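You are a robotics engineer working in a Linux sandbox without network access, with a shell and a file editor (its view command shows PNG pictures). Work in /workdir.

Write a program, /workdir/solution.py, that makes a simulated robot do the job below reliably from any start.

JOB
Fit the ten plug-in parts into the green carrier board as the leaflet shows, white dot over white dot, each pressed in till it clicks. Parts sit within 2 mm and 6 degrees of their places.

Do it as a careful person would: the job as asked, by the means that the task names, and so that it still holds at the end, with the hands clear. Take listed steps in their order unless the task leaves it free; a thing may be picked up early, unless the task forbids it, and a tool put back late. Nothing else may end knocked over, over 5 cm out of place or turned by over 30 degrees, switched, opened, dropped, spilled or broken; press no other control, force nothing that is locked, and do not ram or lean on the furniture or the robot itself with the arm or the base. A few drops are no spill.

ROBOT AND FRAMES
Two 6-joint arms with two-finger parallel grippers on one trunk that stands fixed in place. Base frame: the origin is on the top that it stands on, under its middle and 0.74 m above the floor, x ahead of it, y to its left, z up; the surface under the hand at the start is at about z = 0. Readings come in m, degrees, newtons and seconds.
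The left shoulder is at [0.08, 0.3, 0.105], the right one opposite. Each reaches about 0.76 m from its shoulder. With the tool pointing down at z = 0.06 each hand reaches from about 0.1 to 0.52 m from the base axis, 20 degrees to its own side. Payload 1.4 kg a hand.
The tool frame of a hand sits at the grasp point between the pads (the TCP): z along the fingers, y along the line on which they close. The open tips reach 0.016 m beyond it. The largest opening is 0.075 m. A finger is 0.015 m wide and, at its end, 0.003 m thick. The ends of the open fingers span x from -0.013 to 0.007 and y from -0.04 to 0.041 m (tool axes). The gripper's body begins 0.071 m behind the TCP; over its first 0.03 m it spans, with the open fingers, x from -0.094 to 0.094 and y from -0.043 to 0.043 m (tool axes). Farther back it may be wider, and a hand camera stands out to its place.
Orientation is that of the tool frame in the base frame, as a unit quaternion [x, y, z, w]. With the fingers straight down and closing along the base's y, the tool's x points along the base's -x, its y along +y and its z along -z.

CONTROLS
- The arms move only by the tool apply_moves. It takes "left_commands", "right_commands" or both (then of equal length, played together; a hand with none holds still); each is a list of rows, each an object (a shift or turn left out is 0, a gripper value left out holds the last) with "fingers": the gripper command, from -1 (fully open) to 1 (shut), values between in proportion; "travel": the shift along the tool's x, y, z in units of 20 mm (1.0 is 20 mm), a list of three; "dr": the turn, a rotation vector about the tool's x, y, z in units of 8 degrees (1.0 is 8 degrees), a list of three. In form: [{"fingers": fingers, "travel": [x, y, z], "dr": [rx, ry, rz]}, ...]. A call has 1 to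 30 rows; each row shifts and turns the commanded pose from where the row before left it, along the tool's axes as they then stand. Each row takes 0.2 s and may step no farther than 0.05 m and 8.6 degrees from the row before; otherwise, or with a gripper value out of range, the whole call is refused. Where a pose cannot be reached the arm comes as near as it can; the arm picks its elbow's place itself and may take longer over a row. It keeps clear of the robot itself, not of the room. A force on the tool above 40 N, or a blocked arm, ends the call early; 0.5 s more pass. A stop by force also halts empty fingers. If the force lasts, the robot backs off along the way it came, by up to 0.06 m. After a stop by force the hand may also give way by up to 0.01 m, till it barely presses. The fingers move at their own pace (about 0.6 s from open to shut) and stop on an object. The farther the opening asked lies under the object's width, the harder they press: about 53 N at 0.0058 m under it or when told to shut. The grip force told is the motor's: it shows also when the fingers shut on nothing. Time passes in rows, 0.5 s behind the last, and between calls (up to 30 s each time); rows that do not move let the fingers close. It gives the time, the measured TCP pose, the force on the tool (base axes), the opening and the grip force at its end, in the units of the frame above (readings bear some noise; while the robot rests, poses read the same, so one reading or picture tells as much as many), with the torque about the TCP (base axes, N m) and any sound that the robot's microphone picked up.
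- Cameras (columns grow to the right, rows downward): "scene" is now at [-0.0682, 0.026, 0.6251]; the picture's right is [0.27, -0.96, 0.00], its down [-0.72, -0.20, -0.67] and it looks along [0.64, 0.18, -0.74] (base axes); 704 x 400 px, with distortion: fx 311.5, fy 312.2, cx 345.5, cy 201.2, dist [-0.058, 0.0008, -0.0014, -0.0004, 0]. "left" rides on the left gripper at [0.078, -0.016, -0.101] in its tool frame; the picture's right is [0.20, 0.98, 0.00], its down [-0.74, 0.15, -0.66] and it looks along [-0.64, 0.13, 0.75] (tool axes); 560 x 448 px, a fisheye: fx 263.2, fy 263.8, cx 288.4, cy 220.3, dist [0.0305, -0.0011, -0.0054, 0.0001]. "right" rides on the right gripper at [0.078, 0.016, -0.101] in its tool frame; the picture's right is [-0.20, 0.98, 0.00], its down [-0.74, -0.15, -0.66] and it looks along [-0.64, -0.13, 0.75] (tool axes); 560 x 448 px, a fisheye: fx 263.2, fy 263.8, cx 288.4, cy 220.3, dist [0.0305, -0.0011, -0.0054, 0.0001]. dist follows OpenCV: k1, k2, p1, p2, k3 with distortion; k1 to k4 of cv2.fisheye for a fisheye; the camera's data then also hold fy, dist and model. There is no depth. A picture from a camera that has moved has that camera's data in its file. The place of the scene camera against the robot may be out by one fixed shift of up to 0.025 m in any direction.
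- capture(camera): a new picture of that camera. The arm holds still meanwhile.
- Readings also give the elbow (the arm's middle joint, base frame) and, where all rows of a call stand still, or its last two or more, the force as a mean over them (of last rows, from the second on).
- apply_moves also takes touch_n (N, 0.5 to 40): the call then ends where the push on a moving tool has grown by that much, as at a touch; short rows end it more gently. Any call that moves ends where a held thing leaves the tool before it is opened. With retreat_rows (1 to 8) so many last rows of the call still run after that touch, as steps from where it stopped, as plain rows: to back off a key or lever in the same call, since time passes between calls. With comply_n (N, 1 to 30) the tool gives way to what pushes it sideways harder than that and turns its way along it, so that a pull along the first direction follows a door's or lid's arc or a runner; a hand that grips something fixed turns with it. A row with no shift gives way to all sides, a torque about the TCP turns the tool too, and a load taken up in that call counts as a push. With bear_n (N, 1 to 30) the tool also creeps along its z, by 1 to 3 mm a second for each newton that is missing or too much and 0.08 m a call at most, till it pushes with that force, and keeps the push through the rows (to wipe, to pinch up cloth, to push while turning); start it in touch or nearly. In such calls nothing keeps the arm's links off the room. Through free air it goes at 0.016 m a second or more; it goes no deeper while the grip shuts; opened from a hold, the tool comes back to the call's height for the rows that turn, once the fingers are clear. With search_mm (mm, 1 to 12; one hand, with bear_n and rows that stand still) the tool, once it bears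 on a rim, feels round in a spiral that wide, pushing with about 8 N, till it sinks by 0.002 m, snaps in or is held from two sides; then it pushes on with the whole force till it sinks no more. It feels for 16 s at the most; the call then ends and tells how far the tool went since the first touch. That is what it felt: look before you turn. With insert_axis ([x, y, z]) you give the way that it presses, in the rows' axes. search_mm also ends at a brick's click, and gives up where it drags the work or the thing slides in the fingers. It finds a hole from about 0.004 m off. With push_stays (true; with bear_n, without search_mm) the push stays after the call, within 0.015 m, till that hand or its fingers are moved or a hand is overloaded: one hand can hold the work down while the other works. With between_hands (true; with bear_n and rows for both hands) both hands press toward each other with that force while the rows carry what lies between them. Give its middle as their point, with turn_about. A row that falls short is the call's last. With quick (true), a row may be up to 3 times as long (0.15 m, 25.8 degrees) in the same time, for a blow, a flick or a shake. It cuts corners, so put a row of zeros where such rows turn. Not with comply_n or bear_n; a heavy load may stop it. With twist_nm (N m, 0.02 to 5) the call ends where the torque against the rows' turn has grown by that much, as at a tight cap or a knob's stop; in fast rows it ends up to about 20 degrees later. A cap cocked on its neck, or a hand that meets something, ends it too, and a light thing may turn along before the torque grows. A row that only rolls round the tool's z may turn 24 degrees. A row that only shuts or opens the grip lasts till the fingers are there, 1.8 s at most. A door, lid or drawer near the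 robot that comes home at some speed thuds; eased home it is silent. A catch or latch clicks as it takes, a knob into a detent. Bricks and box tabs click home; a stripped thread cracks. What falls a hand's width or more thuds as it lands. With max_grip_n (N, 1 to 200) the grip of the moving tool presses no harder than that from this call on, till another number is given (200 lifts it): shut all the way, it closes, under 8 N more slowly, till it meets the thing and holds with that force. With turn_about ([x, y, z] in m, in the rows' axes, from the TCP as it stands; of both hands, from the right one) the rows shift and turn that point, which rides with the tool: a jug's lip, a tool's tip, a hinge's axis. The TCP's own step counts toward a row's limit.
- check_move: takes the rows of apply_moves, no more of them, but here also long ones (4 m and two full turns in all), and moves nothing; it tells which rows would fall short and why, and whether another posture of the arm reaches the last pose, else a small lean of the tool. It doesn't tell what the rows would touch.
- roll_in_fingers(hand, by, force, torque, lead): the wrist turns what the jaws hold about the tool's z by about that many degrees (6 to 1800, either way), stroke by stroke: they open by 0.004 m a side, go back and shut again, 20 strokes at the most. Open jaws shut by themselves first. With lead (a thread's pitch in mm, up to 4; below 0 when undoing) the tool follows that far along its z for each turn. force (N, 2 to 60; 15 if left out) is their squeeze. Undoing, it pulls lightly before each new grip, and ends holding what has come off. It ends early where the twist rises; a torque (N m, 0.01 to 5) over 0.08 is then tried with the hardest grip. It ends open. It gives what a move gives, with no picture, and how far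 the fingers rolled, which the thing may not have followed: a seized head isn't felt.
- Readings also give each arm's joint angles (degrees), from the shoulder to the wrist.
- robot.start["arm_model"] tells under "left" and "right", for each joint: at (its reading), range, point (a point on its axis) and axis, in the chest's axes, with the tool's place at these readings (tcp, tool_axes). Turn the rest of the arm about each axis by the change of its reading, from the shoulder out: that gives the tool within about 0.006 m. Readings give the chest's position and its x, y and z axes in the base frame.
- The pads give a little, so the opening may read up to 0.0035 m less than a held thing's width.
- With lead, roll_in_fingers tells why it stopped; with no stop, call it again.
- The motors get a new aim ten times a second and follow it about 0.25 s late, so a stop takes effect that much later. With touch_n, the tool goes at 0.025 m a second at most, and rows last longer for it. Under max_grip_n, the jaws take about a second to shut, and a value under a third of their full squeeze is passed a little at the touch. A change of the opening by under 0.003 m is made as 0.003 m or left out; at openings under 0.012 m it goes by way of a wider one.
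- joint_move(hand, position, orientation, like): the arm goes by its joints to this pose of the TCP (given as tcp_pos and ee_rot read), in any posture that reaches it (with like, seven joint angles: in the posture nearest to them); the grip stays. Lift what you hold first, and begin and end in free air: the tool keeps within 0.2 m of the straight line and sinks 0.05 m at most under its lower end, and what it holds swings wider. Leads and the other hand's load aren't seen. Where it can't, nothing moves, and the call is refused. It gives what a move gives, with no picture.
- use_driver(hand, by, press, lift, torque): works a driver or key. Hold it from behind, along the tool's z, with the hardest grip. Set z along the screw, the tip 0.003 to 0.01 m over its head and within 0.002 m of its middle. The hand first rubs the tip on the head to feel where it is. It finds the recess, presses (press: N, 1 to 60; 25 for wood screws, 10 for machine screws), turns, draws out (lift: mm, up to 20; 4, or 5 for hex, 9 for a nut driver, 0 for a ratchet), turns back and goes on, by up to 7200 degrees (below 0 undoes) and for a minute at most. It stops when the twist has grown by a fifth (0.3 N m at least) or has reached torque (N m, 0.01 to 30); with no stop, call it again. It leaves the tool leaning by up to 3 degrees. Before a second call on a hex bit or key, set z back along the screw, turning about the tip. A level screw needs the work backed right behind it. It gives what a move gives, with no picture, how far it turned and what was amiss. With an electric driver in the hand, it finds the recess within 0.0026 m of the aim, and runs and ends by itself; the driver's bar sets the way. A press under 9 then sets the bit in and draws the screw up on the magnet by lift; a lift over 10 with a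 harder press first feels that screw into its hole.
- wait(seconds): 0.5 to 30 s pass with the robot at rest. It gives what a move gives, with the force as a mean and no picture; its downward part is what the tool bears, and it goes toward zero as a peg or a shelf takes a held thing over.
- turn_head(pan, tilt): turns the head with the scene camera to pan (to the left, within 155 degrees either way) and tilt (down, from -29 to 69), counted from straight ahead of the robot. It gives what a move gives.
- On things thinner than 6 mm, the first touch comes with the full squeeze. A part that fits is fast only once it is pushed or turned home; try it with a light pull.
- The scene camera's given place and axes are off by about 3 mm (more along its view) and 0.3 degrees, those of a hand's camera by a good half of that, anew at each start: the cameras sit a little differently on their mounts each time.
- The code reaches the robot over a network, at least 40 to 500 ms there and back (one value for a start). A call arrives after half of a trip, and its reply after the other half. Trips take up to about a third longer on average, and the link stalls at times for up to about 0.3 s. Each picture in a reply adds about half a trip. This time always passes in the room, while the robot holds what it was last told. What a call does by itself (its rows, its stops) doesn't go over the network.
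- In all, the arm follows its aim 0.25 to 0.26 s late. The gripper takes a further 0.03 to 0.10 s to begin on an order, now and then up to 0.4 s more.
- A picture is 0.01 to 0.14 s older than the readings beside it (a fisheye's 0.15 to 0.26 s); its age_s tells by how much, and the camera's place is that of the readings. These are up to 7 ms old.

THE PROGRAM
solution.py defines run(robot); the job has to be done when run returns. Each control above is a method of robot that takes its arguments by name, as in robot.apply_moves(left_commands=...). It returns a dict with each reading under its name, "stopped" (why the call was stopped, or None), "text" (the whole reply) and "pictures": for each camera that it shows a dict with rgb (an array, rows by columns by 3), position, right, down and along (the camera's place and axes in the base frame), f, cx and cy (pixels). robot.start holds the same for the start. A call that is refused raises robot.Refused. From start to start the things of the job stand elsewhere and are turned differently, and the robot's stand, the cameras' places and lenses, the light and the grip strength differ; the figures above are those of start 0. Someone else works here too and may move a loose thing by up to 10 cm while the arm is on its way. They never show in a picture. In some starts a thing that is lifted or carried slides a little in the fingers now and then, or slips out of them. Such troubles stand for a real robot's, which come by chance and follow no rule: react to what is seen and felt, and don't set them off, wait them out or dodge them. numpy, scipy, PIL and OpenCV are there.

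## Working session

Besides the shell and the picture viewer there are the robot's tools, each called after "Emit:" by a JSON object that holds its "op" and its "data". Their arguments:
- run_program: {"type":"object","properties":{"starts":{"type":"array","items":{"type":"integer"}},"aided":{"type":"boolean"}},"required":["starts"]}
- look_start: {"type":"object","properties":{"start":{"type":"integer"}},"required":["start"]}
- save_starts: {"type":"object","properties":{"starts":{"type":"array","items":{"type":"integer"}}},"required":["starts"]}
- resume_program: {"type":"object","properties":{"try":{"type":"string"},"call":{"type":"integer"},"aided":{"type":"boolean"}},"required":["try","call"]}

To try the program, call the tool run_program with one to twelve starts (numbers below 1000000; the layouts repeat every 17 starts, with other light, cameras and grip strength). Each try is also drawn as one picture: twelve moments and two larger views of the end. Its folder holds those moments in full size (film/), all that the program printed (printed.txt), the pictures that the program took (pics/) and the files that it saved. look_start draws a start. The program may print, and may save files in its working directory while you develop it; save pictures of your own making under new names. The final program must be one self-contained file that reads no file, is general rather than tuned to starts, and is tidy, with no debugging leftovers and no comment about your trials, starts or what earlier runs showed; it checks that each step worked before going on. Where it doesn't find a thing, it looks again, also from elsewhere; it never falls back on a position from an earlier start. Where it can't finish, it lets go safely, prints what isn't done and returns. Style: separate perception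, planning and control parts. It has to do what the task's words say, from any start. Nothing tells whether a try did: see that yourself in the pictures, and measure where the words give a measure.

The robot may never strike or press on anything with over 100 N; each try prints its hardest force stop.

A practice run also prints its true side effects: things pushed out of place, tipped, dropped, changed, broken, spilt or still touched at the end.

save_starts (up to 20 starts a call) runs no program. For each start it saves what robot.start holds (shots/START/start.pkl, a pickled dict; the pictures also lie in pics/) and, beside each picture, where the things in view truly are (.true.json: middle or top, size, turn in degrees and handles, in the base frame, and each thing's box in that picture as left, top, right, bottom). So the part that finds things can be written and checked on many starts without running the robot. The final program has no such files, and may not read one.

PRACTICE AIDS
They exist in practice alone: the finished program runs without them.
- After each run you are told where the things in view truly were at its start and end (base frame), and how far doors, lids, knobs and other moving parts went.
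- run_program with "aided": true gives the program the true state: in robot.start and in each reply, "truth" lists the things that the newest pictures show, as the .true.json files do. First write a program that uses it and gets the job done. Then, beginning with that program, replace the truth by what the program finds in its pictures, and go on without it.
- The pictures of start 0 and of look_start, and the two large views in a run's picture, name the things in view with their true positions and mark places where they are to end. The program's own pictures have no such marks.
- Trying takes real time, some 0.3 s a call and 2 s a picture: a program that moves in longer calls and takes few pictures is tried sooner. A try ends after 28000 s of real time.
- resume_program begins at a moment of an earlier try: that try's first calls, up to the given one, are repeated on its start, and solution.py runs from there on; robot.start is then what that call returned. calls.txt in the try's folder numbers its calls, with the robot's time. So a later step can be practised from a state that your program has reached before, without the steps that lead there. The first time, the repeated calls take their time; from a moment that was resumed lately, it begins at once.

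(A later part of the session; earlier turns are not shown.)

```bash
cd /workdir && cat src/e_room.py src/e_z_plans.py
```

```text
# =============================================================================
# PLANNING: what stands where, and how far a hand stays from it
# =============================================================================

Block = namedtuple("Block", "pose half")     # an oriented box: its middle's frame and half its size
Clearance = namedtuple("Clearance", "things robot table")
FAR = 0.05                                   # clearances beyond this are all alike
LINK_RADIUS = 0.045


def block(pose, low, high):
    return Block(pose @ shift(*np.add(low, high) / 2), np.subtract(high, low) / 2)


ROBOT_RODS = [((0.06, y, 0), (0.06, y, 0.10), 0.048) for y in (-0.3, 0.3)] + [((-0.03, 0, 0), (-0.03, 0, 0.06), 0.076)]
MAST = ((-0.03, 0, 0.07), (-0.09, 0, 0.6), 0.04)
ROBOT_BLOCKS = [block(shift(0.06, y + step, 0), (-0.037, -0.034, -0.1), (0.037, 0.034, 0.009))
                for y in (-0.3, 0.3) for step in (-0.07, 0.07)]
# The robot keeps its hands out of these, though they are empty.
FOOT_GUARDS = [block(shift(0.06, y, 0), (-0.026, -0.096, -0.1), (0.026, 0.096, 0.05)) for y in (-0.3, 0.3)]

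GLIMPSED, UNCLEAR, SEEN, CERTAIN = range(4)    # a part has been seen in part, whole, well enough to tell what it is, or closely


class Part:
    """A loose part, and what has gone wrong with it so far. A stray one has fallen onto the board."""

    def __init__(self):
        self.kind = self.pose = self.model = None
        self.pixel_size, self.certainty, self.stray, self.setbacks = np.inf, GLIMPSED, False, 0
        self.bad_grasps, self.failed_holds = set(), Counter()    # those that can't be had, and those that were tried in vain

    def see(self, kind, pose, pixel_size=np.inf, certainty=CERTAIN, stray=False):
        if kind == "buzzer":    # it is round, so its x may be taken as level
            pose = pose @ spin(Z, -heading(pose) if pose[Z, Z] > 0.99 else np.arctan2(-pose[Z, X], pose[Z, Y]))
        if self.kind != kind or norm(carry(pose, self.model.middle) - self.middle) > 0.015:
            self.bad_grasps.clear()
        self.kind, self.pose, self.model = kind, pose, part_model(kind)
        self.pixel_size, self.certainty, self.stray = pixel_size, certainty, stray
        return self

    @property
    def middle(self):
        return carry(self.pose, self.model.middle)

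    @property
    def stands(self):
        """Whether it stands upright on the table."""
        return self.pose[Z, Z] > 0.99 and not self.stray


class World:
    """All that is known of the work area."""

    def __init__(self, board, leaflet):
        self.board, self.leaflet = board, leaflet
        self.loose, self.lost, self.seated, self.fallen_kinds = [], [], set(), set()

    def lose(self, part):
        """Strikes a part off the list, since it isn't where it was thought to be."""
        self.loose.remove(part)
        self.lost.append(part)

    def drop(self, part, pose):
        """Notes that a part has fallen from some pose."""
        self.lose(part.see(part.kind, shift(*carry(pose, part.model.middle)[:2], 0) @ on_table(part.model, pose)))
        self.fallen_kinds.add(part.kind)

    def add_stray(self, kind, pose):
        """Notes a part that has been found on the board, in place of whatever was thought to be there."""
        part = next((part for part in reversed(self.lost) if part.kind == kind), Part()).see(kind, pose, 0, stray=True)
        self.lost = [other for other in self.lost if other is not part]
        self.loose = [other for other in self.loose if norm(other.middle - part.middle) > 0.015] + [part]

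    def wanted_kinds(self):
        return [place.kind for index, place in enumerate(PLACES) if index not in self.seated]

    def seat(self, place):
        return self.board @ seat_on_board(place)

    def riders(self):
        """The seated parts, with their poses on the board."""
        return [(part_model(PLACES[place].kind), seat_on_board(place)) for place in self.seated]

    def fixtures(self):
        return [(board_model(), self.board)] + [(model, self.board @ pose) for model, pose in self.riders()]

    def fixed_blocks(self):
        blocks = [block(self.board, solid.low, solid.high) for solid in board_model().solids[:2]]
        blocks += [block(self.seat(place), *box) for place in self.seated for box in part_boxes(PLACES[place].kind)]
        return blocks + [block(self.leaflet, (-0.004, -0.215, 0), (0.15, 0.215, 0.305))]

    def blocks(self, but=None, free_place=None):
        """Boxes round everything but one part and the socket that it goes to."""
        blocks = [block(part.pose, part.model.low, part.model.high) for part in self.loose
                  if part is not but and part.certainty > GLIMPSED]
        blocks += [block(self.board, solid.low, solid.high) for place in set(range(len(PLACES))) - self.seated - {free_place}
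                   for solid in board_model().sockets[place]]
        return blocks + self.fixed_blocks()


@lru_cache(64)
def gripper_points(opening):
    """Points on the gripper, in the tool's frame (opening in mm)."""
    points = []
    for z in (16.3, 11, 5, -3, -12, -26, -40, -55):
        back, front, outer = (np.interp(-z, (-16.3, 12, 55), v) for v in ((-6.6, -33, -98), (6.6, 13, 22), (3, 8, 26)))
        for x, side, y in itertools.product(span(back, front, 8 if z > -10 else 22), (-1, 1), (0, outer)):
            points.append((x, side * (opening / 2 + (y if x > -50 else y / 2)), z))
    points += itertools.product(span(-95, 28, 35), span(-47, 47, 35), (-70, -100))
    return np.array(points) * MM


def hand_points(arm, opening):
    housing = np.array(list(itertools.product((-14, 0, 14), (-14, 14), (-24, 0)))) * MM
    return np.vstack([gripper_points(2 * round(opening / 2 / MM)), carry(arm.mount, housing),
                      span(place_of(arm.mount), (0, 0, -0.13), 0.025)])


def arm_rods(arm, joints):
    shoulder, elbow, wrist, roll, tool = map(place_of, arm.true_links(joints))
    return [(shoulder, elbow, LINK_RADIUS), (elbow, wrist, 0.06), (wrist, roll, 0.06), (roll, (roll + 2 * tool) / 3, 0.09)]


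def distance_to_blocks(points, blocks):
    """Each point's distance to the nearest block; below 0 inside one."""
    flat = points.reshape(-1, 3)
    (x, y, z), nearest = flat.T.copy(), np.full(len(flat), 1.0)
    for pose, half in blocks:
        middle, reach = place_of(pose), np.abs(pose[:3, :3]) @ half + FAR + LINK_RADIUS * (half[Z] > 0.1)
        near = np.flatnonzero((np.abs(x - middle[X]) < reach[X]) & (np.abs(y - middle[Y]) < reach[Y])
                              & (z < middle[Z] + reach[Z]))
        outside = np.abs((flat[near] - middle) @ pose[:3, :3]) - half
        nearest[near] = np.minimum(nearest[near], norm(np.maximum(outside, 0), axis=1) + np.minimum(outside.max(1), 0))
    return nearest.reshape(points.shape[:-1])


def distance_to_rod(points, a, b, radius):
    offset, length = points - a, np.subtract(b, a)
    along = np.clip((offset * length).sum(-1) / (length ** 2).sum(-1), 0, 1)
    return norm(offset - along[..., None] * length, axis=-1) - radius


class Room:
    """What one arm has to keep clear of."""

    def __init__(self, arm, blocks, other_arm):
        self.arm, self.blocks, self.rods = arm, blocks, [*ROBOT_RODS, MAST, *other_arm]

    def clearance(self, joints, opening, load=np.zeros((0, 3))):
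        """How far the arm stays from things, the robot's body and the table, at each of some joint angles."""
        shoulder, elbow, wrist, roll, tool = self.arm.true_links(joints)
        hand = carry(tool, np.vstack([load, hand_points(self.arm, opening)]))
        motors = np.concatenate([place_of(wrist)[:, None], carry(roll, [(0, 0, 0), (0, 0, 0.045)])], 1)
        points = np.concatenate([hand, motors], 1)
        radii = np.r_[np.zeros(hand.shape[1]), [LINK_RADIUS] * motors.shape[1]]
        rods = self.rods + [(place_of(shoulder)[:, None], place_of(elbow)[:, None], 0.04)]
        body = [distance_to_rod(points[:, ::-2], *rod) - radii[::-2] for rod in rods]
        body += [distance_to_blocks(hand, ROBOT_BLOCKS + FOOT_GUARDS)]
        return Clearance(np.minimum((distance_to_blocks(points, self.blocks) - radii).min(1), FAR),
                         np.minimum(np.concatenate(body, 1).min(1), FAR), hand[..., Z].min(1))
# =============================================================================
# PLANNING: holds, regrasps and routes
# =============================================================================

Hold = namedtuple("Hold", "tool width plugs cost")   # the tool's pose in the part's frame; fit to plug it in?
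Step = namedtuple("Step", "hand number hold variant grasp target final")

APPROACH = 0.032                  # the straight way down to a part, a socket or the table
FINGER_ROOM = 0.008               # by how much the jaws open beyond a part's width, at the least
PITCH_RANGE = rad([-35.5, 48.5])  # beyond it the gripper would come too near the table
PITCH_SLACK = rad(25)             # by how much a hold may be off its planned pitch
TURNING_PITCH = rad(38.5)
HALF_TIP = 0.0066


def holds_along(closing, approach, tip, width, plugs, cost):
    """A hold with the camera on either side."""
    return [Hold(frame(np.array([np.cross(y, approach), y, approach]).T, tip - TIP * approach), width * MM, plugs, cost)
            for y in (closing, -closing)]


@lru_cache(None)
def holds_of(kind):
    """The ways to take a part: from above as it stands, and from its sides, to move it or to turn it over."""
    model, axes, holds = part_model(kind), np.eye(3), []
    for angle, width, height, plugs in TOP_GRIPS[kind]:
        closing = spin(Z, rad(angle))[:3, X]
        for lean in rad([0, -18, 18]):
            tip = UP * (height * MM + HALF_TIP * abs(np.sin(lean)))
            approach = np.sin(lean) * np.cross(closing, UP) - np.cos(lean) * UP
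            holds += holds_along(closing, approach, tip, width, plugs and not lean, 2 * abs(lean) + 0.3 * (not plugs))
    for axis, width, middle in SIDE_GRIPS[kind]:
        faces = [sign * axes[other] for other in range(3) if other != axis for sign in (1, -1)]
        for up, lean in itertools.product(faces, [0, -rad(18), rad(18), -TURNING_PITCH, TURNING_PITCH]):
            if up[Z] > 0 and abs(lean) < TURNING_PITCH:
                continue
            approach = np.sin(lean) * np.cross(axes[axis], up) - np.cos(lean) * up
            tip = np.multiply(middle, MM) + 0.004 * approach
            for face in (face for face in faces if -face @ approach > 0.5):
                floor = min(face @ model.low, face @ model.high) + HALF_TIP * norm(np.cross(face, approach))
                tip += face * max(0, floor + 0.002 - face @ tip)
            holds += holds_along(axes[axis], approach, tip, width, False, 3.5 * lean ** 2)
    return holds


def excess_pitch(tool):
    return pitch_of(tool) - np.clip(pitch_of(tool), *PITCH_RANGE)


def eased(tool):
    """Tool poses with their pitch brought into its range, about the fingertips."""
    return tool @ spin(Y, excess_pitch(tool), (0, 0, TIP)) @ shift(0, 0, -TIP)


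def shortfall(value, wanted):
    return np.maximum(1 - value / wanted, 0)


def canted(tool, width, side):
    """A tool pose that leans sideways as far as a part of this width allows, with its fingertips off the table."""
    angle, finger = side * np.arcsin(min(0.005 / width, 0.22)), width / 2 + FINGER_ROOM
    lowest = carry(tool, (0, 0, TIP))[Z] - HALF_TIP * abs(tool[Z, X])
    tool = tool @ spin(X, angle, (0, 0, TIP)) @ shift(0, 0, -TIP)
    wanted = finger * abs(tool[Z, Y]) + 0.001
    return raised(tool, finger * np.sin(abs(angle)) if lowest > 0.006 else wanted - lowest if side else max(wanted - lowest, 0))


def strain(tools):
    """What it costs that tool poses don't close level or don't come from above; infinite if they are too far from that."""
    cant, excess = np.abs(tools[..., Z, Y]), np.abs(excess_pitch(tools)) / PITCH_SLACK
    return np.where((cant < 0.5) & (excess < 1), 12 * excess ** 2 + 6 * np.maximum(cant - 0.25, 0), np.inf)


def hold_costs(room, hold, tools, spare=0.0):
    """How awkward each of some tool poses is; infinite where it can't be had with room to spare."""
    costs, strains = np.full(len(tools), np.inf), strain(tools)
    able = np.flatnonzero(np.isfinite(strains))
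    tools = eased(tools[able])
    joints, above = room.arm.joints_for(tools), room.arm.joints_for(raised(tools, APPROACH))
    margin = np.minimum(limit_margin(joints), limit_margin(above) + rad(2))
    reached = margin > rad(2.5) + 12 * spare
    if reached.any():
        things, robot, table = room.clearance(joints[reached], hold.width + FINGER_ROOM)
        if not spare:
            robot = np.minimum(robot, room.clearance(above[reached], hold.width + FINGER_ROOM).robot + 0.003)
        reach = norm(place_of(tools[reached])[:, :2] - room.arm.foot[:2], axis=1)
        cost = (hold.cost + shortfall(margin[reached], rad(15)) + 3 * shortfall(things, 0.02) ** 2
                + 7 * shortfall(robot, 0.04) ** 2 + 10 * np.maximum(np.abs(reach - 0.3) - 0.1, 0))
        clear = (np.minimum(things, robot) > 0.002 + spare) & (table > -0.001)
        costs[able[reached]] = np.where(clear, cost, np.inf)
    return costs + strains


def opening_for(room, step):
    """How wide the jaws open for a grasp: the more room they have, the wider."""
    for spare in (0.012, 0.006, 0):
        opening = min(step.hold.width + FINGER_ROOM + spare, FULL_OPENING)
        free = room.clearance(room.arm.joints_for(step.grasp)[None], opening)
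        if free.things[0] > 0.004 and free.robot[0] > 0.02 and free.table[0] > -0.001:
            break
    return opening


def free_spots(world, part):
    """Places on the table between the arms' feet that have room for a part."""
    grid = itertools.product(np.arange(0.12, 0.45, 0.04), np.arange(-0.32, 0.33, 0.04), [0.004])
    spots = np.array([(*part.middle[:2], 0.004)] + list(grid))
    free = distance_to_blocks(spots, world.blocks(part) + ROBOT_BLOCKS)
    spots = spots[free > norm(part.model.high[:2]) + 0.018]
    return spots[spread_out(spots, 24)]


def ways_to_rest(part):
    """How a part may be set down on its way: upright, about as it lies, or on any side if it is upside down."""
    faces, up = resting_faces(part.kind), part.pose[Z, :3]
    if part.kind in PLUGS:
        return [face for face in faces if face[Z, Z] > 0.9 or up[Z] < -0.7 or face[Z, :3] @ up > 0.55]
    return faces[:5 if up[Z] < -0.7 else 1] + [on_table(part.model, part.pose)] * int(up[Z] < 0.99)


def rests_of(faces, spots):
    return np.array([spin(Z, yaw, (*spot[:2], 0)) @ face for face in faces for spot in spots for yaw in rad(np.arange(0, 360, 30))])


def nearest_rest(world, room, part, hold, tool):
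    """Where a hand best sets down a part that it holds, without turning it over."""
    pose = tool @ inv(hold.tool)
    rests = rests_of([on_table(part.model, pose)], free_spots(world, part))
    tools = rests @ hold.tool
    effort = norm(twist_between(tool, tools) * (2, 2, 2, 0.3, 0.3, 0.3), axis=1)
    return rests[(hold_costs(room, hold, tools, 0.008) + effort).argmin()]


class Journey:
    """The best way for a part into its socket: at once, or set down and taken anew on the way."""

    REGRASP_COST = 2.5

    def __init__(self, world, part, place, rooms):
        self.world, self.part, self.rooms = world, part, rooms
        self.options = [(name, number, hold) for name in rooms for number, hold in enumerate(holds_of(part.kind))]
        self.seats = world.seat(place) @ spin(Z, np.linspace(0, 2 * np.pi, SYMMETRY[part.kind], endpoint=False))
        self.plugging = self._costs(self.seats)
        self.plugging[[not hold.plugs for _, _, hold in self.options]] = np.inf

    def _costs(self, poses, spare=0.0):
        return np.array([hold_costs(self.rooms[name], hold, poses @ hold.tool, spare) for name, _, hold in self.options])

    @cached_property
    def _detours(self):
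        """For each option: the cost of going on by way of the table, and where to set the part down."""
        part = self.part
        rests = rests_of(ways_to_rest(part), free_spots(self.world, part))
        costs = self._costs(rests, spare=0.008) + 0.5 * norm(place_of(rests) - part.middle, axis=1)
        to_go = self.plugging.min(1)
        for _ in range(4):
            onward = costs + (costs + to_go[:, None]).min(0) + self.REGRASP_COST
            to_go = np.minimum(to_go, onward.min(1))
        return onward.min(1), rests[onward.argmin(1)]

    def _taking(self, name, number, hold):
        """For taking the part where it is: the cost, the best of some variants, and the tool's pose.

        In a tight place the tool may lean sideways, go off the middle, and take a solid part with its very tips."""
        part, tool = self.part, self.part.pose @ hold.tool
        if np.isinf(strain(tool)):
            return np.inf, 0, tool
        outline, across = carry(part.pose, part.model.outline), unit(np.cross(tool[:3, Y], UP))
        depths = [0] + [0.3 * np.ptp(outline[:, Z]) if part.kind in PLUGS else 0.003] * int(not part.stands or (part.kind in PLUGS and not hold.plugs))
        slide = across * min(np.ptp(outline @ across) / 4, 0.007) * (hold.width > 0.016 and part.kind != "buzzer")
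        variants = list(itertools.product(depths, (0, -1, 1), (0, -1, 1)[:3 if slide.any() else 1]))
        tools = np.array([shift(*way * slide) @ canted(eased(tool) @ shift(0, 0, -depth), hold.width, side)
                          for depth, side, way in variants])
        costs = hold_costs(self.rooms[name], hold, tools) + strain(tool) + 1.5 * part.failed_holds[name, number]
        costs += [np.inf if (name, number, index) in part.bad_grasps else 2 * (depth > 0) + 3 * abs(side) + 1.5 * abs(way)
                  for index, (depth, side, way) in enumerate(variants)]
        return costs.min(), costs.argmin(), tools[costs.argmin()]

    def next_step(self, favour=None):
        """The hold to take now and where it leads, or None. A favoured step is kept if it is nearly as good."""
        taking, variants, grasps = zip(*(self._taking(*option) for option in self.options))
        taking = np.array(taking) - [0.3 * (favour is not None and favour[:2] == option[:2]) for option in self.options]
        direct = np.where(np.equal(variants, 0) & self.part.stands, self.plugging.min(1), np.inf)
        if (taking + direct).min() < self.REGRASP_COST + 1:
            detour, rests = np.full(len(direct), np.inf), None
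        else:
            detour, rests = self._detours
        total = taking + np.minimum(direct, detour)
        best = total.argmin()
        self.cost = total[best]  # DEBUG
        if not np.isfinite(total[best]):
            return None
        final = direct[best] <= detour[best]
        target = self.seats[self.plugging[best].argmin()] if final else rests[best]
        return Step(*self.options[best], variants[best], grasps[best], target, final)


def spread_out(points, count):
    """The indices of some points that lie far apart, beginning with the first."""
    chosen, distance = [], np.full(len(points), np.inf)
    for _ in range(min(count, len(points))):
        chosen.append(distance.argmax())
        distance = np.minimum(distance, norm(points - points[chosen[-1]], axis=1))
    return chosen


def lifted(arm, joints, height):
    """Joint angles with the tool at least so high; it leans outward where the wrist can't keep it as it is."""
    tool = arm.true_pose(joints)
    rise = max(height - tool[Z, 3], 0)
    higher = arm.joints_for(raised(tool, rise))
    if limit_margin(higher) < rad(-5):
        higher = joints - (0, rise / max(norm(place_of(tool)[:2] - arm.foot[:2]), 0.15), 0, 0, 0, 0)
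    return within_limits(higher, min(rad(2), max(limit_margin(joints), 0)))


def lookout(arm, grasp):
    """Joint angles straight above a grasp, high enough for the camera to look down on the part."""
    hover = raised(grasp, APPROACH)
    joints = within_limits(arm.joints_for(hover), rad(0.5))
    lack = 0.11 - (hover @ arm.mount)[Z, 3]
    return lifted(arm, joints, hover[Z, 3] + lack) if lack > 0 else joints


def route(room, start, goal, opening, load=np.zeros((0, 3)), margin=0.016):
    """Joint angles that lead low and clear from one posture to another, or None."""
    arm, best, best_slack = room.arm, None, 0.004 - margin
    base = max(arm.true_pose(np.array([start, goal]))[:, Z, 3])
    for rise, reach in itertools.product((0, 0.015, 0.035, 0.06), (None, 0.34, 0.26, 0.19)):
        height = min(base, 0.12) + rise
        ends = [lifted(arm, q, height) for q in (start, goal)]
        ways = [arm.posture(q[0], reach, height, q[5]) for q in (start, goal)] if reach else []
        stops = [start, ends[0], *ways, ends[1], goal]
        path = np.vstack([start] + [span(a, b, rad(4))[1:] for a, b in zip(stops, stops[1:]) if norm(a - b) > 1e-3])
        free = room.clearance(path, opening, load)
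        free = np.minimum(np.minimum(free.things, free.robot), free.table - 0.012)
        way = np.r_[0, np.cumsum(norm(np.diff(place_of(arm.true_pose(path)), axis=0), axis=1))]
        wanted = np.minimum(np.minimum(free[0] + 0.25 * way, free[-1] + 0.25 * (way[-1] - way)) - 0.002, margin)
        slack = (free - wanted).min()
        if slack >= 0:
            return path[1:]
        if slack > best_slack and free[1:-1].min(initial=FAR) > 0.003:
            best, best_slack = path[1:], slack
    return best


def viewpoints(room, target, distance, margin):
    """Joint angles at which a hand's camera has a point well in view from about some distance, the best first."""
    arm = room.arm
    ways = itertools.product(rad(np.arange(0, 360, 20)), rad([-35, -18, 0, 20, 38]), rad([8, 22]), (1, 1.25, 1.5, 1.8, 2.1))
    tools, costs = [], []
    for yaw, pitch, ahead, factor in ways:
        tool = tool_at(target, yaw, pitch)
        tools.append(tool @ shift(*(factor * distance * np.array([np.sin(ahead), 0, -np.cos(ahead)]) - place_of(arm.mount))))
        costs.append(factor + 0.5 * abs(pitch) + 0.3 * (abs(pitch + ahead) < rad(15)))    # the lamps glare from straight above
    joints, costs = arm.joints_for(np.array(tools)), np.array(costs)
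    joints, costs = (values[limit_margin(joints) > rad(4)] for values in (joints, costs))
    if not len(joints):
        return joints, costs
    free = room.clearance(joints, FULL_OPENING)
    order = [i for i in costs.argsort() if min(free.things[i], free.robot[i], free.table[i] - 0.025) > margin]
    return joints[order], costs[order]


class SocketSearch:
    """Where to aim a plug next, going by the spots at which it has stayed on the socket's rim."""

    STEP, CAPTURE = 0.0002, 0.0008

    def __init__(self):
        self.grid = np.moveaxis(np.mgrid[-15:16, -15:16], 0, -1) * self.STEP
        self.chance = (1 + (norm(self.grid, axis=-1) / self.CAPTURE) ** 2) ** -2
        self.aim, self.drifts = np.zeros(2), [np.zeros(2)]

    def missed(self, spot, drift):
        """Notes where the plug stood, and how far the arm had taken it off its aim."""
        self.chance *= 1 - 0.8 * np.exp(-(norm(self.grid - spot, axis=-1) / self.CAPTURE) ** 4)
        self.drifts.append(np.clip(drift, -0.002, 0.002))
        self.aim = self.grid.reshape(-1, 2)[blur(self.chance, 0.0006 / self.STEP).argmax()] - np.mean(self.drifts, 0)
```

```bash
cd /workdir && cat src/f_control.py src/a_geometry.py src/a_kinematics.py
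```

```text
# =============================================================================
# CONTROL: moving one arm
# =============================================================================

JOINT_LAG = rad([0.25, 0.7, 0.4, 0.6, 0.55, 0.45])   # how far friction keeps a moving joint behind its aim
JOINT_SAG = rad([0.03, 0, 0.2, 0, 0, 0])
SWING, SHOULDER, ELBOW, ROLL = 0, 1, 2, 5
ROW_SHIFT, ROW_TURN = 0.02, rad(8)                   # the units of a row
LONGEST_CALL = 30
TRUSTED_ROWS = 24                                    # over more rows than this, the commanded pose strays


class Setback(Exception):
    """A step hasn't worked out. The job goes on from what is seen afterwards."""


def rows_through(poses):
    twists = twist_between(np.array(poses[:-1]), np.array(poses[1:]))
    return [{"travel": (twist[:3] / ROW_SHIFT).tolist(), "dr": (twist[3:] / ROW_TURN).tolist()} for twist in twists]


def steps_between(a, b, pace):
    distance, angle = gap_between(a, b)
    count = max(1, int(np.ceil(max(distance / pace, angle / rad(7.5)))))
    return [blend(a, b, i / count) for i in range(1, count + 1)]


class Hand:
    """Moves one arm. It keeps track of the commanded pose, since rows are steps from there."""

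    def __init__(self, robot, name):
        self.robot, self.name, self.arm = robot, name, Arm(name)
        self.clicked = self.calibrated = self.blind = self.parked = False
        self.take(robot.start)
        self.aim, self.aim_known, self.rows_played = self.arm.read_pose(self.joints), False, 0

    def listen(self, reply):
        """Notes whether a plug has clicked home or has popped out again."""
        for sound in re.findall("snap|click|pop", " ".join(re.findall("heard:.*", reply["text"]))):
            self.clicked = sound != "pop"
        return reply

    def take(self, reply):
        """Takes in a reply's readings; the TCP's place refines the rounded joint angles."""
        self.reply, self.opening = self.listen(reply), reply[f"{self.name}_width"]
        q = np.delete(rad(reply[f"{self.name}_joint angles"]), 2)
        place = place_of(self.arm.read_pose(q))
        slopes = (place_of(self.arm.read_pose(q + 1e-5 * np.eye(6))) - place).T / 1e-5
        self.joints = q + slopes.T @ np.linalg.solve(slopes @ slopes.T + 0.02 * np.eye(3), reply[f"{self.name}_tcp_pos"] - place)

    @property
    def pose(self):
        return self.arm.true_pose(self.joints)

    def view(self):
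        data = self.listen(self.robot.capture(camera=self.name))["pictures"][self.name]
        view = hand_view(data, self.arm, self.joints, self.opening)
        keep(self, view)  # DEBUG
        return view

    def call(self, rows, **options):
        """Plays rows; it is a setback if they don't all run."""
        try:
            self.take(self.robot.apply_moves(**{f"{self.name}_commands": rows}, **options))
        except self.robot.Refused as refusal:
            self.aim_known = False
            raise Setback(refusal) from None
        self.parked, self.rows_played = False, self.rows_played + len(rows)
        trouble = self.reply["stopped"] or ("out of reach" in self.reply["text"] and "a pose is out of reach")
        if trouble or "bear_n" in options:
            self.aim, self.aim_known = self.arm.read_pose(self.joints), False
        said(self, rows, options)  # DEBUG
        if trouble:
            raise Setback(trouble)

    def sync(self):
        """Sets the commanded pose to where the tool is. That ends a push, and the straying that many rows bring."""
        self.aim = self.arm.read_pose(within_limits(self.joints - JOINT_SAG, rad(0.5)))
        with suppress(self.robot.Refused):
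            self.take(self.robot.joint_move(hand=self.name, position=place_of(self.aim).tolist(),
                                            orientation=Rotation.from_matrix(self.aim[:3, :3]).as_quat().tolist()))
            self.aim_known, self.rows_played = True, 0
        if not self.aim_known: note("   SYNC REFUSED")  # DEBUG
        said(self, [], {"sync": 1} if self.reply[self.name + "_gripper_force"] > 5 else {})  # DEBUG

    def _aims(self, path):
        """Commanded poses for a path of joint angles, each joint leading by what friction will take off."""
        aims, last = [self.aim], self.joints
        for q in path:
            moving = np.abs(q - last) > rad(0.12)
            lead = np.where(moving, np.sign(q - last), 0) * JOINT_LAG
            aims += steps_between(aims[-1], self.arm.read_pose(within_limits(q + lead - JOINT_SAG, rad(0.1))), 0.035)
            last = np.where(moving, q, last)
        return aims + aims[-1:]

    def _play(self, aims, opening=None):
        for first in range(0, len(aims) - 1, LONGEST_CALL):
            rows = rows_through(aims[first:first + LONGEST_CALL + 1])
            if opening is not None:
                rows[0]["fingers"] = 1 - 2 * opening / FULL_OPENING
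            self.aim = aims[first + len(rows)]
            self.call(rows)

    def follow(self, path, opening=None):
        self._play(self._aims(path), opening)
        went(self, path)  # DEBUG
        if self.rows_played > TRUSTED_ROWS and len(path) > 6:
            self.sync()

    def can_follow(self, path):
        """Asks the robot whether it would get all the way."""
        aims = self._aims(path)
        early = np.linspace(0, max(len(aims) - LONGEST_CALL // 2, 0), LONGEST_CALL // 2).round().astype(int)
        rows = rows_through([aims[i] for i in np.union1d(early, range(early[-1], len(aims)))])
        text = self.robot.check_move(**{f"{self.name}_commands": rows})["text"]
        if "fall short" in text: note("   check:", text[:300])  # DEBUG
        return "fall short" not in text

    def line(self, start, goal):
        path = self.arm.joints_for(np.array(steps_between(start, goal, 0.012)))
        if np.isnan(path).any():
            raise Setback("a pose is out of reach")
        return path

    def glide(self, goal):
        """Takes the tool straight to a true pose."""
        self.follow(self.line(self.pose, goal))

    def settle(self, goal, tolerance, tries=4):
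        """Glides to a pose, and again while friction keeps the tool off it. Tells how far off it is."""
        for _ in range(tries):
            self.glide(goal)
            distance, angle = gap_between(goal, self.pose)
            if distance < tolerance and angle < 12 * tolerance:
                break
        return distance

    # ---- the last millimetres: each joint is moved by itself, while friction holds the others still

    def _turn_joints(self, turns):
        aim = self.arm.read_pose(self.joints - JOINT_SAG + turns)
        self._play([self.aim, *steps_between(self.aim, aim, 0.004)])

    def _turns_to(self, goal, point):
        """The joints' turns that take a point of the tool to its place at a goal, and how fast each moves it."""
        now = carry(self.pose, point)
        rates = (carry(self.arm.true_pose(self.joints + 1e-5 * np.eye(6)), [point])[:, 0] - now).T / 1e-5
        turns, roll = np.zeros(6), self.arm.side * twist_between(self.pose, goal)[5]
        turns[ROLL] = roll * (abs(roll) > rad(0.5))
        turns[:3] = np.linalg.solve(rates[:, :3], carry(goal, point) - now - rates @ turns)
        return turns, rates

    def poise(self, goal, point, height):
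        """Brings a point of the tool to where the shoulder alone will lower it by some height onto its goal."""
        urge, last = np.zeros(6), np.zeros(6)
        for _ in range(8):
            turns, rates = self._turns_to(goal, point)
            turns[SHOULDER] += height / rates[Z, SHOULDER]
            sideways = norm(rates - np.outer(rates[:, SHOULDER] / rates[Z, SHOULDER], rates[Z]), axis=0)
            wrong = np.abs(turns) * sideways > 0.0004
            wrong[SHOULDER], wrong[ROLL] = abs(turns[SHOULDER] * rates[Z, SHOULDER]) > 0.6 * height, turns[ROLL] != 0
            poised(self, turns * sideways, turns[SHOULDER] * rates[Z, SHOULDER], wrong)  # DEBUG
            if not wrong.any():
                return
            way = np.sign(turns) * wrong
            urge, last = np.where(way == last, urge + 0.25, 0.55), way
            self._turn_joints(wrong * turns + way * urge * JOINT_LAG)

    def lower(self, goal, point, beyond):
        """Turns the shoulder alone, as if to take a point of the tool some way beyond its goal."""
        turns, rates = self._turns_to(goal, point)
        self._turn_joints(np.eye(6)[SHOULDER] * (turns - beyond / rates[Z, SHOULDER] + JOINT_LAG))

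    # ---- simple acts

    def rise(self, height):
        """Takes the tool up, leaning it outward if need be."""
        top = self.pose[Z, 3]
        self.follow([lifted(self.arm, self.joints, z) for z in span(top, top + height, 0.012)[1:]])

    def set_opening(self, opening):
        self.call([{"fingers": 1 - 2 * min(opening / FULL_OPENING, 1)}])

    def close(self):
        """Shuts the fingers, and gives them more time if they don't press yet."""
        for _ in range(2):
            self.set_opening(0)
            if self.reply[f"{self.name}_gripper_force"] > 15:
                break

    def bear(self, force, rows):
        """Pushes straight down with a force."""
        self.call([{}] * rows, bear_n=force, insert_axis=(-self.pose[Z, :3]).tolist())


class Grip:
    """A part in a hand, with its pose in the tool's frame."""

    def __init__(self, hand, part, held):
        self.hand, self.part, self.held, self.width = hand, part, held, hand.opening
        self.imprint, self.set_down = None, False

    @property
    def pose(self):
        return self.hand.pose @ self.held

    @property
    def holds(self):
        return self.hand.opening > self.width - 0.005

    def tool_for(self, pose):
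        return pose @ inv(self.held)

    def _slide(self, plane):
        """Moves the part along the camera's line of sight, till it meets a plane that is given in the tool's frame."""
        self.held = along_sight(self.held, place_of(self.hand.arm.mount), plane)

    def check(self, view, others):
        """Makes sure that the part is between the fingers, and finds it anew unless it plainly hasn't moved."""
        if self.holds and self.imprint and self.imprint.matches(view):
            in_hand(self, None)  # DEBUG
            return
        fit = fit_held(view, self.part.model, self.hand.pose, self.held, others) if self.holds else NO_FIT
        in_hand(self, fit)  # DEBUG
        if fit.pose is None:
            raise Setback("the part isn't seen between the fingers")
        before, self.held = place_of(self.held), fit.pose
        if self.imprint:   # what slides does so along the fingers
            self._slide(spin(Y, np.pi / 2, before))
        self.imprint = Imprint(view, self.part.model, self.pose)

    def rests_on(self, plane):
        """Corrects the part's distance from the camera, as it stands on a plane that is given in the tool's frame."""
        self._slide(plane)
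        return place_of(inv(plane) @ self.held)
# =============================================================================
# GEOMETRY
# =============================================================================

rad, deg, inv, norm = np.radians, np.degrees, np.linalg.inv, np.linalg.norm
MM = 0.001
X, Y, Z = range(3)
UP = np.array([0.0, 0.0, 1.0])


def frame(rotation=np.eye(3), at=(0, 0, 0)):
    pose = np.eye(4)
    pose[:3, :3], pose[:3, 3] = rotation, at
    return pose


def shift(x, y, z):
    return frame(at=(x, y, z))


def spin(axis, angle, at=(0, 0, 0)):
    """A frame turned about one of the axes; many frames for many angles."""
    pose = np.zeros(np.shape(angle) + (4, 4))
    i, j = (axis + 1) % 3, (axis + 2) % 3
    pose[..., axis, axis] = pose[..., 3, 3] = 1
    pose[..., i, i] = pose[..., j, j] = np.cos(angle)
    pose[..., j, i], pose[..., i, j], pose[..., :3, 3] = np.sin(angle), -np.sin(angle), at
    return pose


def place_of(pose):
    return pose[..., :3, 3]


def carry(pose, points):
    """Points taken from a frame into its parent; one set of them for each of many frames."""
    offset = place_of(pose) if pose.ndim == 2 else place_of(pose)[..., None, :]
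    return np.asarray(points, float) @ np.swapaxes(pose[..., :3, :3], -1, -2) + offset


def nudge(pose, twist):
    """The pose after a shift and a turn in its own axes."""
    return pose @ frame(cv2.Rodrigues(np.asarray(twist[3:], float))[0], twist[:3])


def twist_between(a, b):
    step = inv(a) @ b
    return np.concatenate([place_of(step), Rotation.from_matrix(step[..., :3, :3]).as_rotvec()], -1)


def blend(a, b, share):
    return nudge(a, twist_between(a, b) * share)


def gap_between(a, b):
    """The distance and the angle between two poses."""
    twist = twist_between(a, b)
    return norm(twist[:3]), norm(twist[3:])


def raised(pose, height):
    return shift(0, 0, height) @ pose


def along_sight(pose, eye, plane):
    """A pose moved along the line from an eye, till its origin lies in a frame's x-y plane."""
    sight = place_of(pose) - eye
    return shift(*sight * -place_of(inv(plane) @ pose)[Z] / (plane[:3, Z] @ sight)) @ pose


def heading(pose):
    return np.arctan2(pose[1, 0], pose[0, 0])


def unit(vector):
    return np.asarray(vector, float) / norm(vector)


def span(a, b, spacing):
    return np.linspace(a, b, 2 + int(norm(np.subtract(a, b)) / spacing))
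# =============================================================================
# MODELS: the arms
# =============================================================================

SIDES = {"left": -1, "right": 1}
JOINT_LIMITS = rad([[-148, 173], [-88, 118], [2, 175], [-88, 88], [2, 178], [-118, 118]])
UPPER_ARM, FOREARM, ELBOW_BEND = 0.264, np.hypot(0.06, 0.245), np.arctan2(0.06, 0.245)
WRIST_TO_TCP = np.array([0.044, 0.0, 0.1663])
TIP = 0.0163              # how far the fingertips reach beyond the TCP
FULL_OPENING = 0.075
WRIST_SAG = rad([0, 0, 0, 0.77, 0, 0])   # how far the wrist gives under a hand that is held out level


def tool_at(at, yaw, pitch=0.0):
    """Fingers down, the camera on the side away from yaw; a pitch above 0 lowers the camera."""
    return spin(Z, yaw, at) @ spin(Y, np.pi - pitch)


def pitch_of(tool):
    return np.arctan2(-tool[..., Z, X], -tool[..., Z, Z])


class Arm:
    """One arm's kinematics. 'Read' poses are those that the robot reckons, 'true' ones are calibrated."""

    def __init__(self, name):
        self.name, self.side = name, SIDES[name]
        self.foot = np.array([0.06, -0.3 * self.side, 0.105])
        right = unit([-self.side * 0.203, 0.979, 0])
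        along = unit(np.cross(right, np.cross([-0.643, -self.side * 0.133, 0.754], right)))
        self.mount = frame(np.array([right, np.cross(along, right), along]).T, (0.078, self.side * 0.016, -0.101))
        self.base_error, self.joint_errors, self.tool_error = np.eye(4), np.zeros(6), np.eye(4)

    def links(self, joints):
        """The frames of the shoulder, the elbow, the two wrist joints and the tool."""
        q = np.moveaxis(joints, -1, 0)
        shoulder = spin(Z, self.side * q[0], self.foot) @ spin(Y, q[1], (0.02, 0, 0))
        elbow = shoulder @ spin(Y, q[2], (0, 0, UPPER_ARM))
        wrist = elbow @ spin(Y, q[3], (-0.06, 0, 0.245))
        roll = wrist @ spin(X, self.side * (q[4] - np.pi / 2), (0, 0, 0.074)) @ spin(Z, self.side * q[5])
        return shoulder, elbow, wrist, roll, roll @ shift(*WRIST_TO_TCP)

    def read_pose(self, joints):
        return self.links(joints)[-1]

    def _misreading(self, joints):
        return self.joint_errors + WRIST_SAG * np.sin(joints[..., 1:4].sum(-1, keepdims=True))

    def true_links(self, joints):
        *links, tool = self.links(joints + self._misreading(joints))
        return [self.base_error @ link for link in (*links, tool @ self.tool_error)]

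    def true_pose(self, joints):
        return self.true_links(joints)[-1]

    def read_joints(self, pose):
        """The joint angles for a read pose, whatever their limits; NaN where it is too far."""
        x, y, z = np.moveaxis(place_of(pose) - pose[..., :3, :3] @ WRIST_TO_TCP - self.foot, -1, 0)
        yaw = np.arctan2(y, x)
        turn = spin(Z, -yaw) @ pose
        pitch = np.arctan2(turn[..., X, Z], turn[..., Z, Z]) % (2 * np.pi)
        out, up = np.hypot(x, y) - 0.02 - 0.074 * np.sin(pitch), z - 0.074 * np.cos(pitch)
        cosine = (out ** 2 + up ** 2 - UPPER_ARM ** 2 - FOREARM ** 2) / (2 * UPPER_ARM * FOREARM)
        bend = np.arccos(np.where(np.abs(cosine) < 0.97, cosine, np.nan))
        shoulder = np.arctan2(out, up) - np.arctan2(FOREARM * np.sin(bend), UPPER_ARM + FOREARM * cosine)
        return np.stack([self.side * yaw, shoulder, bend + ELBOW_BEND, pitch - shoulder - bend - ELBOW_BEND,
                         np.pi / 2 - self.side * np.arcsin(np.clip(turn[..., Y, Z], -1, 1)),
                         self.side * np.arctan2(turn[..., Y, X], turn[..., Y, Y])], -1)

    def joints_for(self, pose):
        """The joint readings at which the tool truly has this pose."""
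        joints = self.read_joints(inv(self.base_error) @ pose @ inv(self.tool_error))
        return joints - self._misreading(joints - self.joint_errors)

    def posture(self, swing, reach, height, roll=0.0):
        """Joint angles with the fingers about down, at some reach from the arm's foot."""
        joints = self.read_joints(tool_at((self.foot[X] + reach, self.foot[Y], height), 0))
        return within_limits(joints + (swing, 0, 0, 0, 0, roll))


def limit_margin(joints):
    return np.nan_to_num(np.minimum(joints - JOINT_LIMITS[:, 0], JOINT_LIMITS[:, 1] - joints).min(-1), nan=-1.0)


def within_limits(joints, margin=rad(2)):
    return np.clip(joints, JOINT_LIMITS[:, 0] + margin, JOINT_LIMITS[:, 1] - margin)
```

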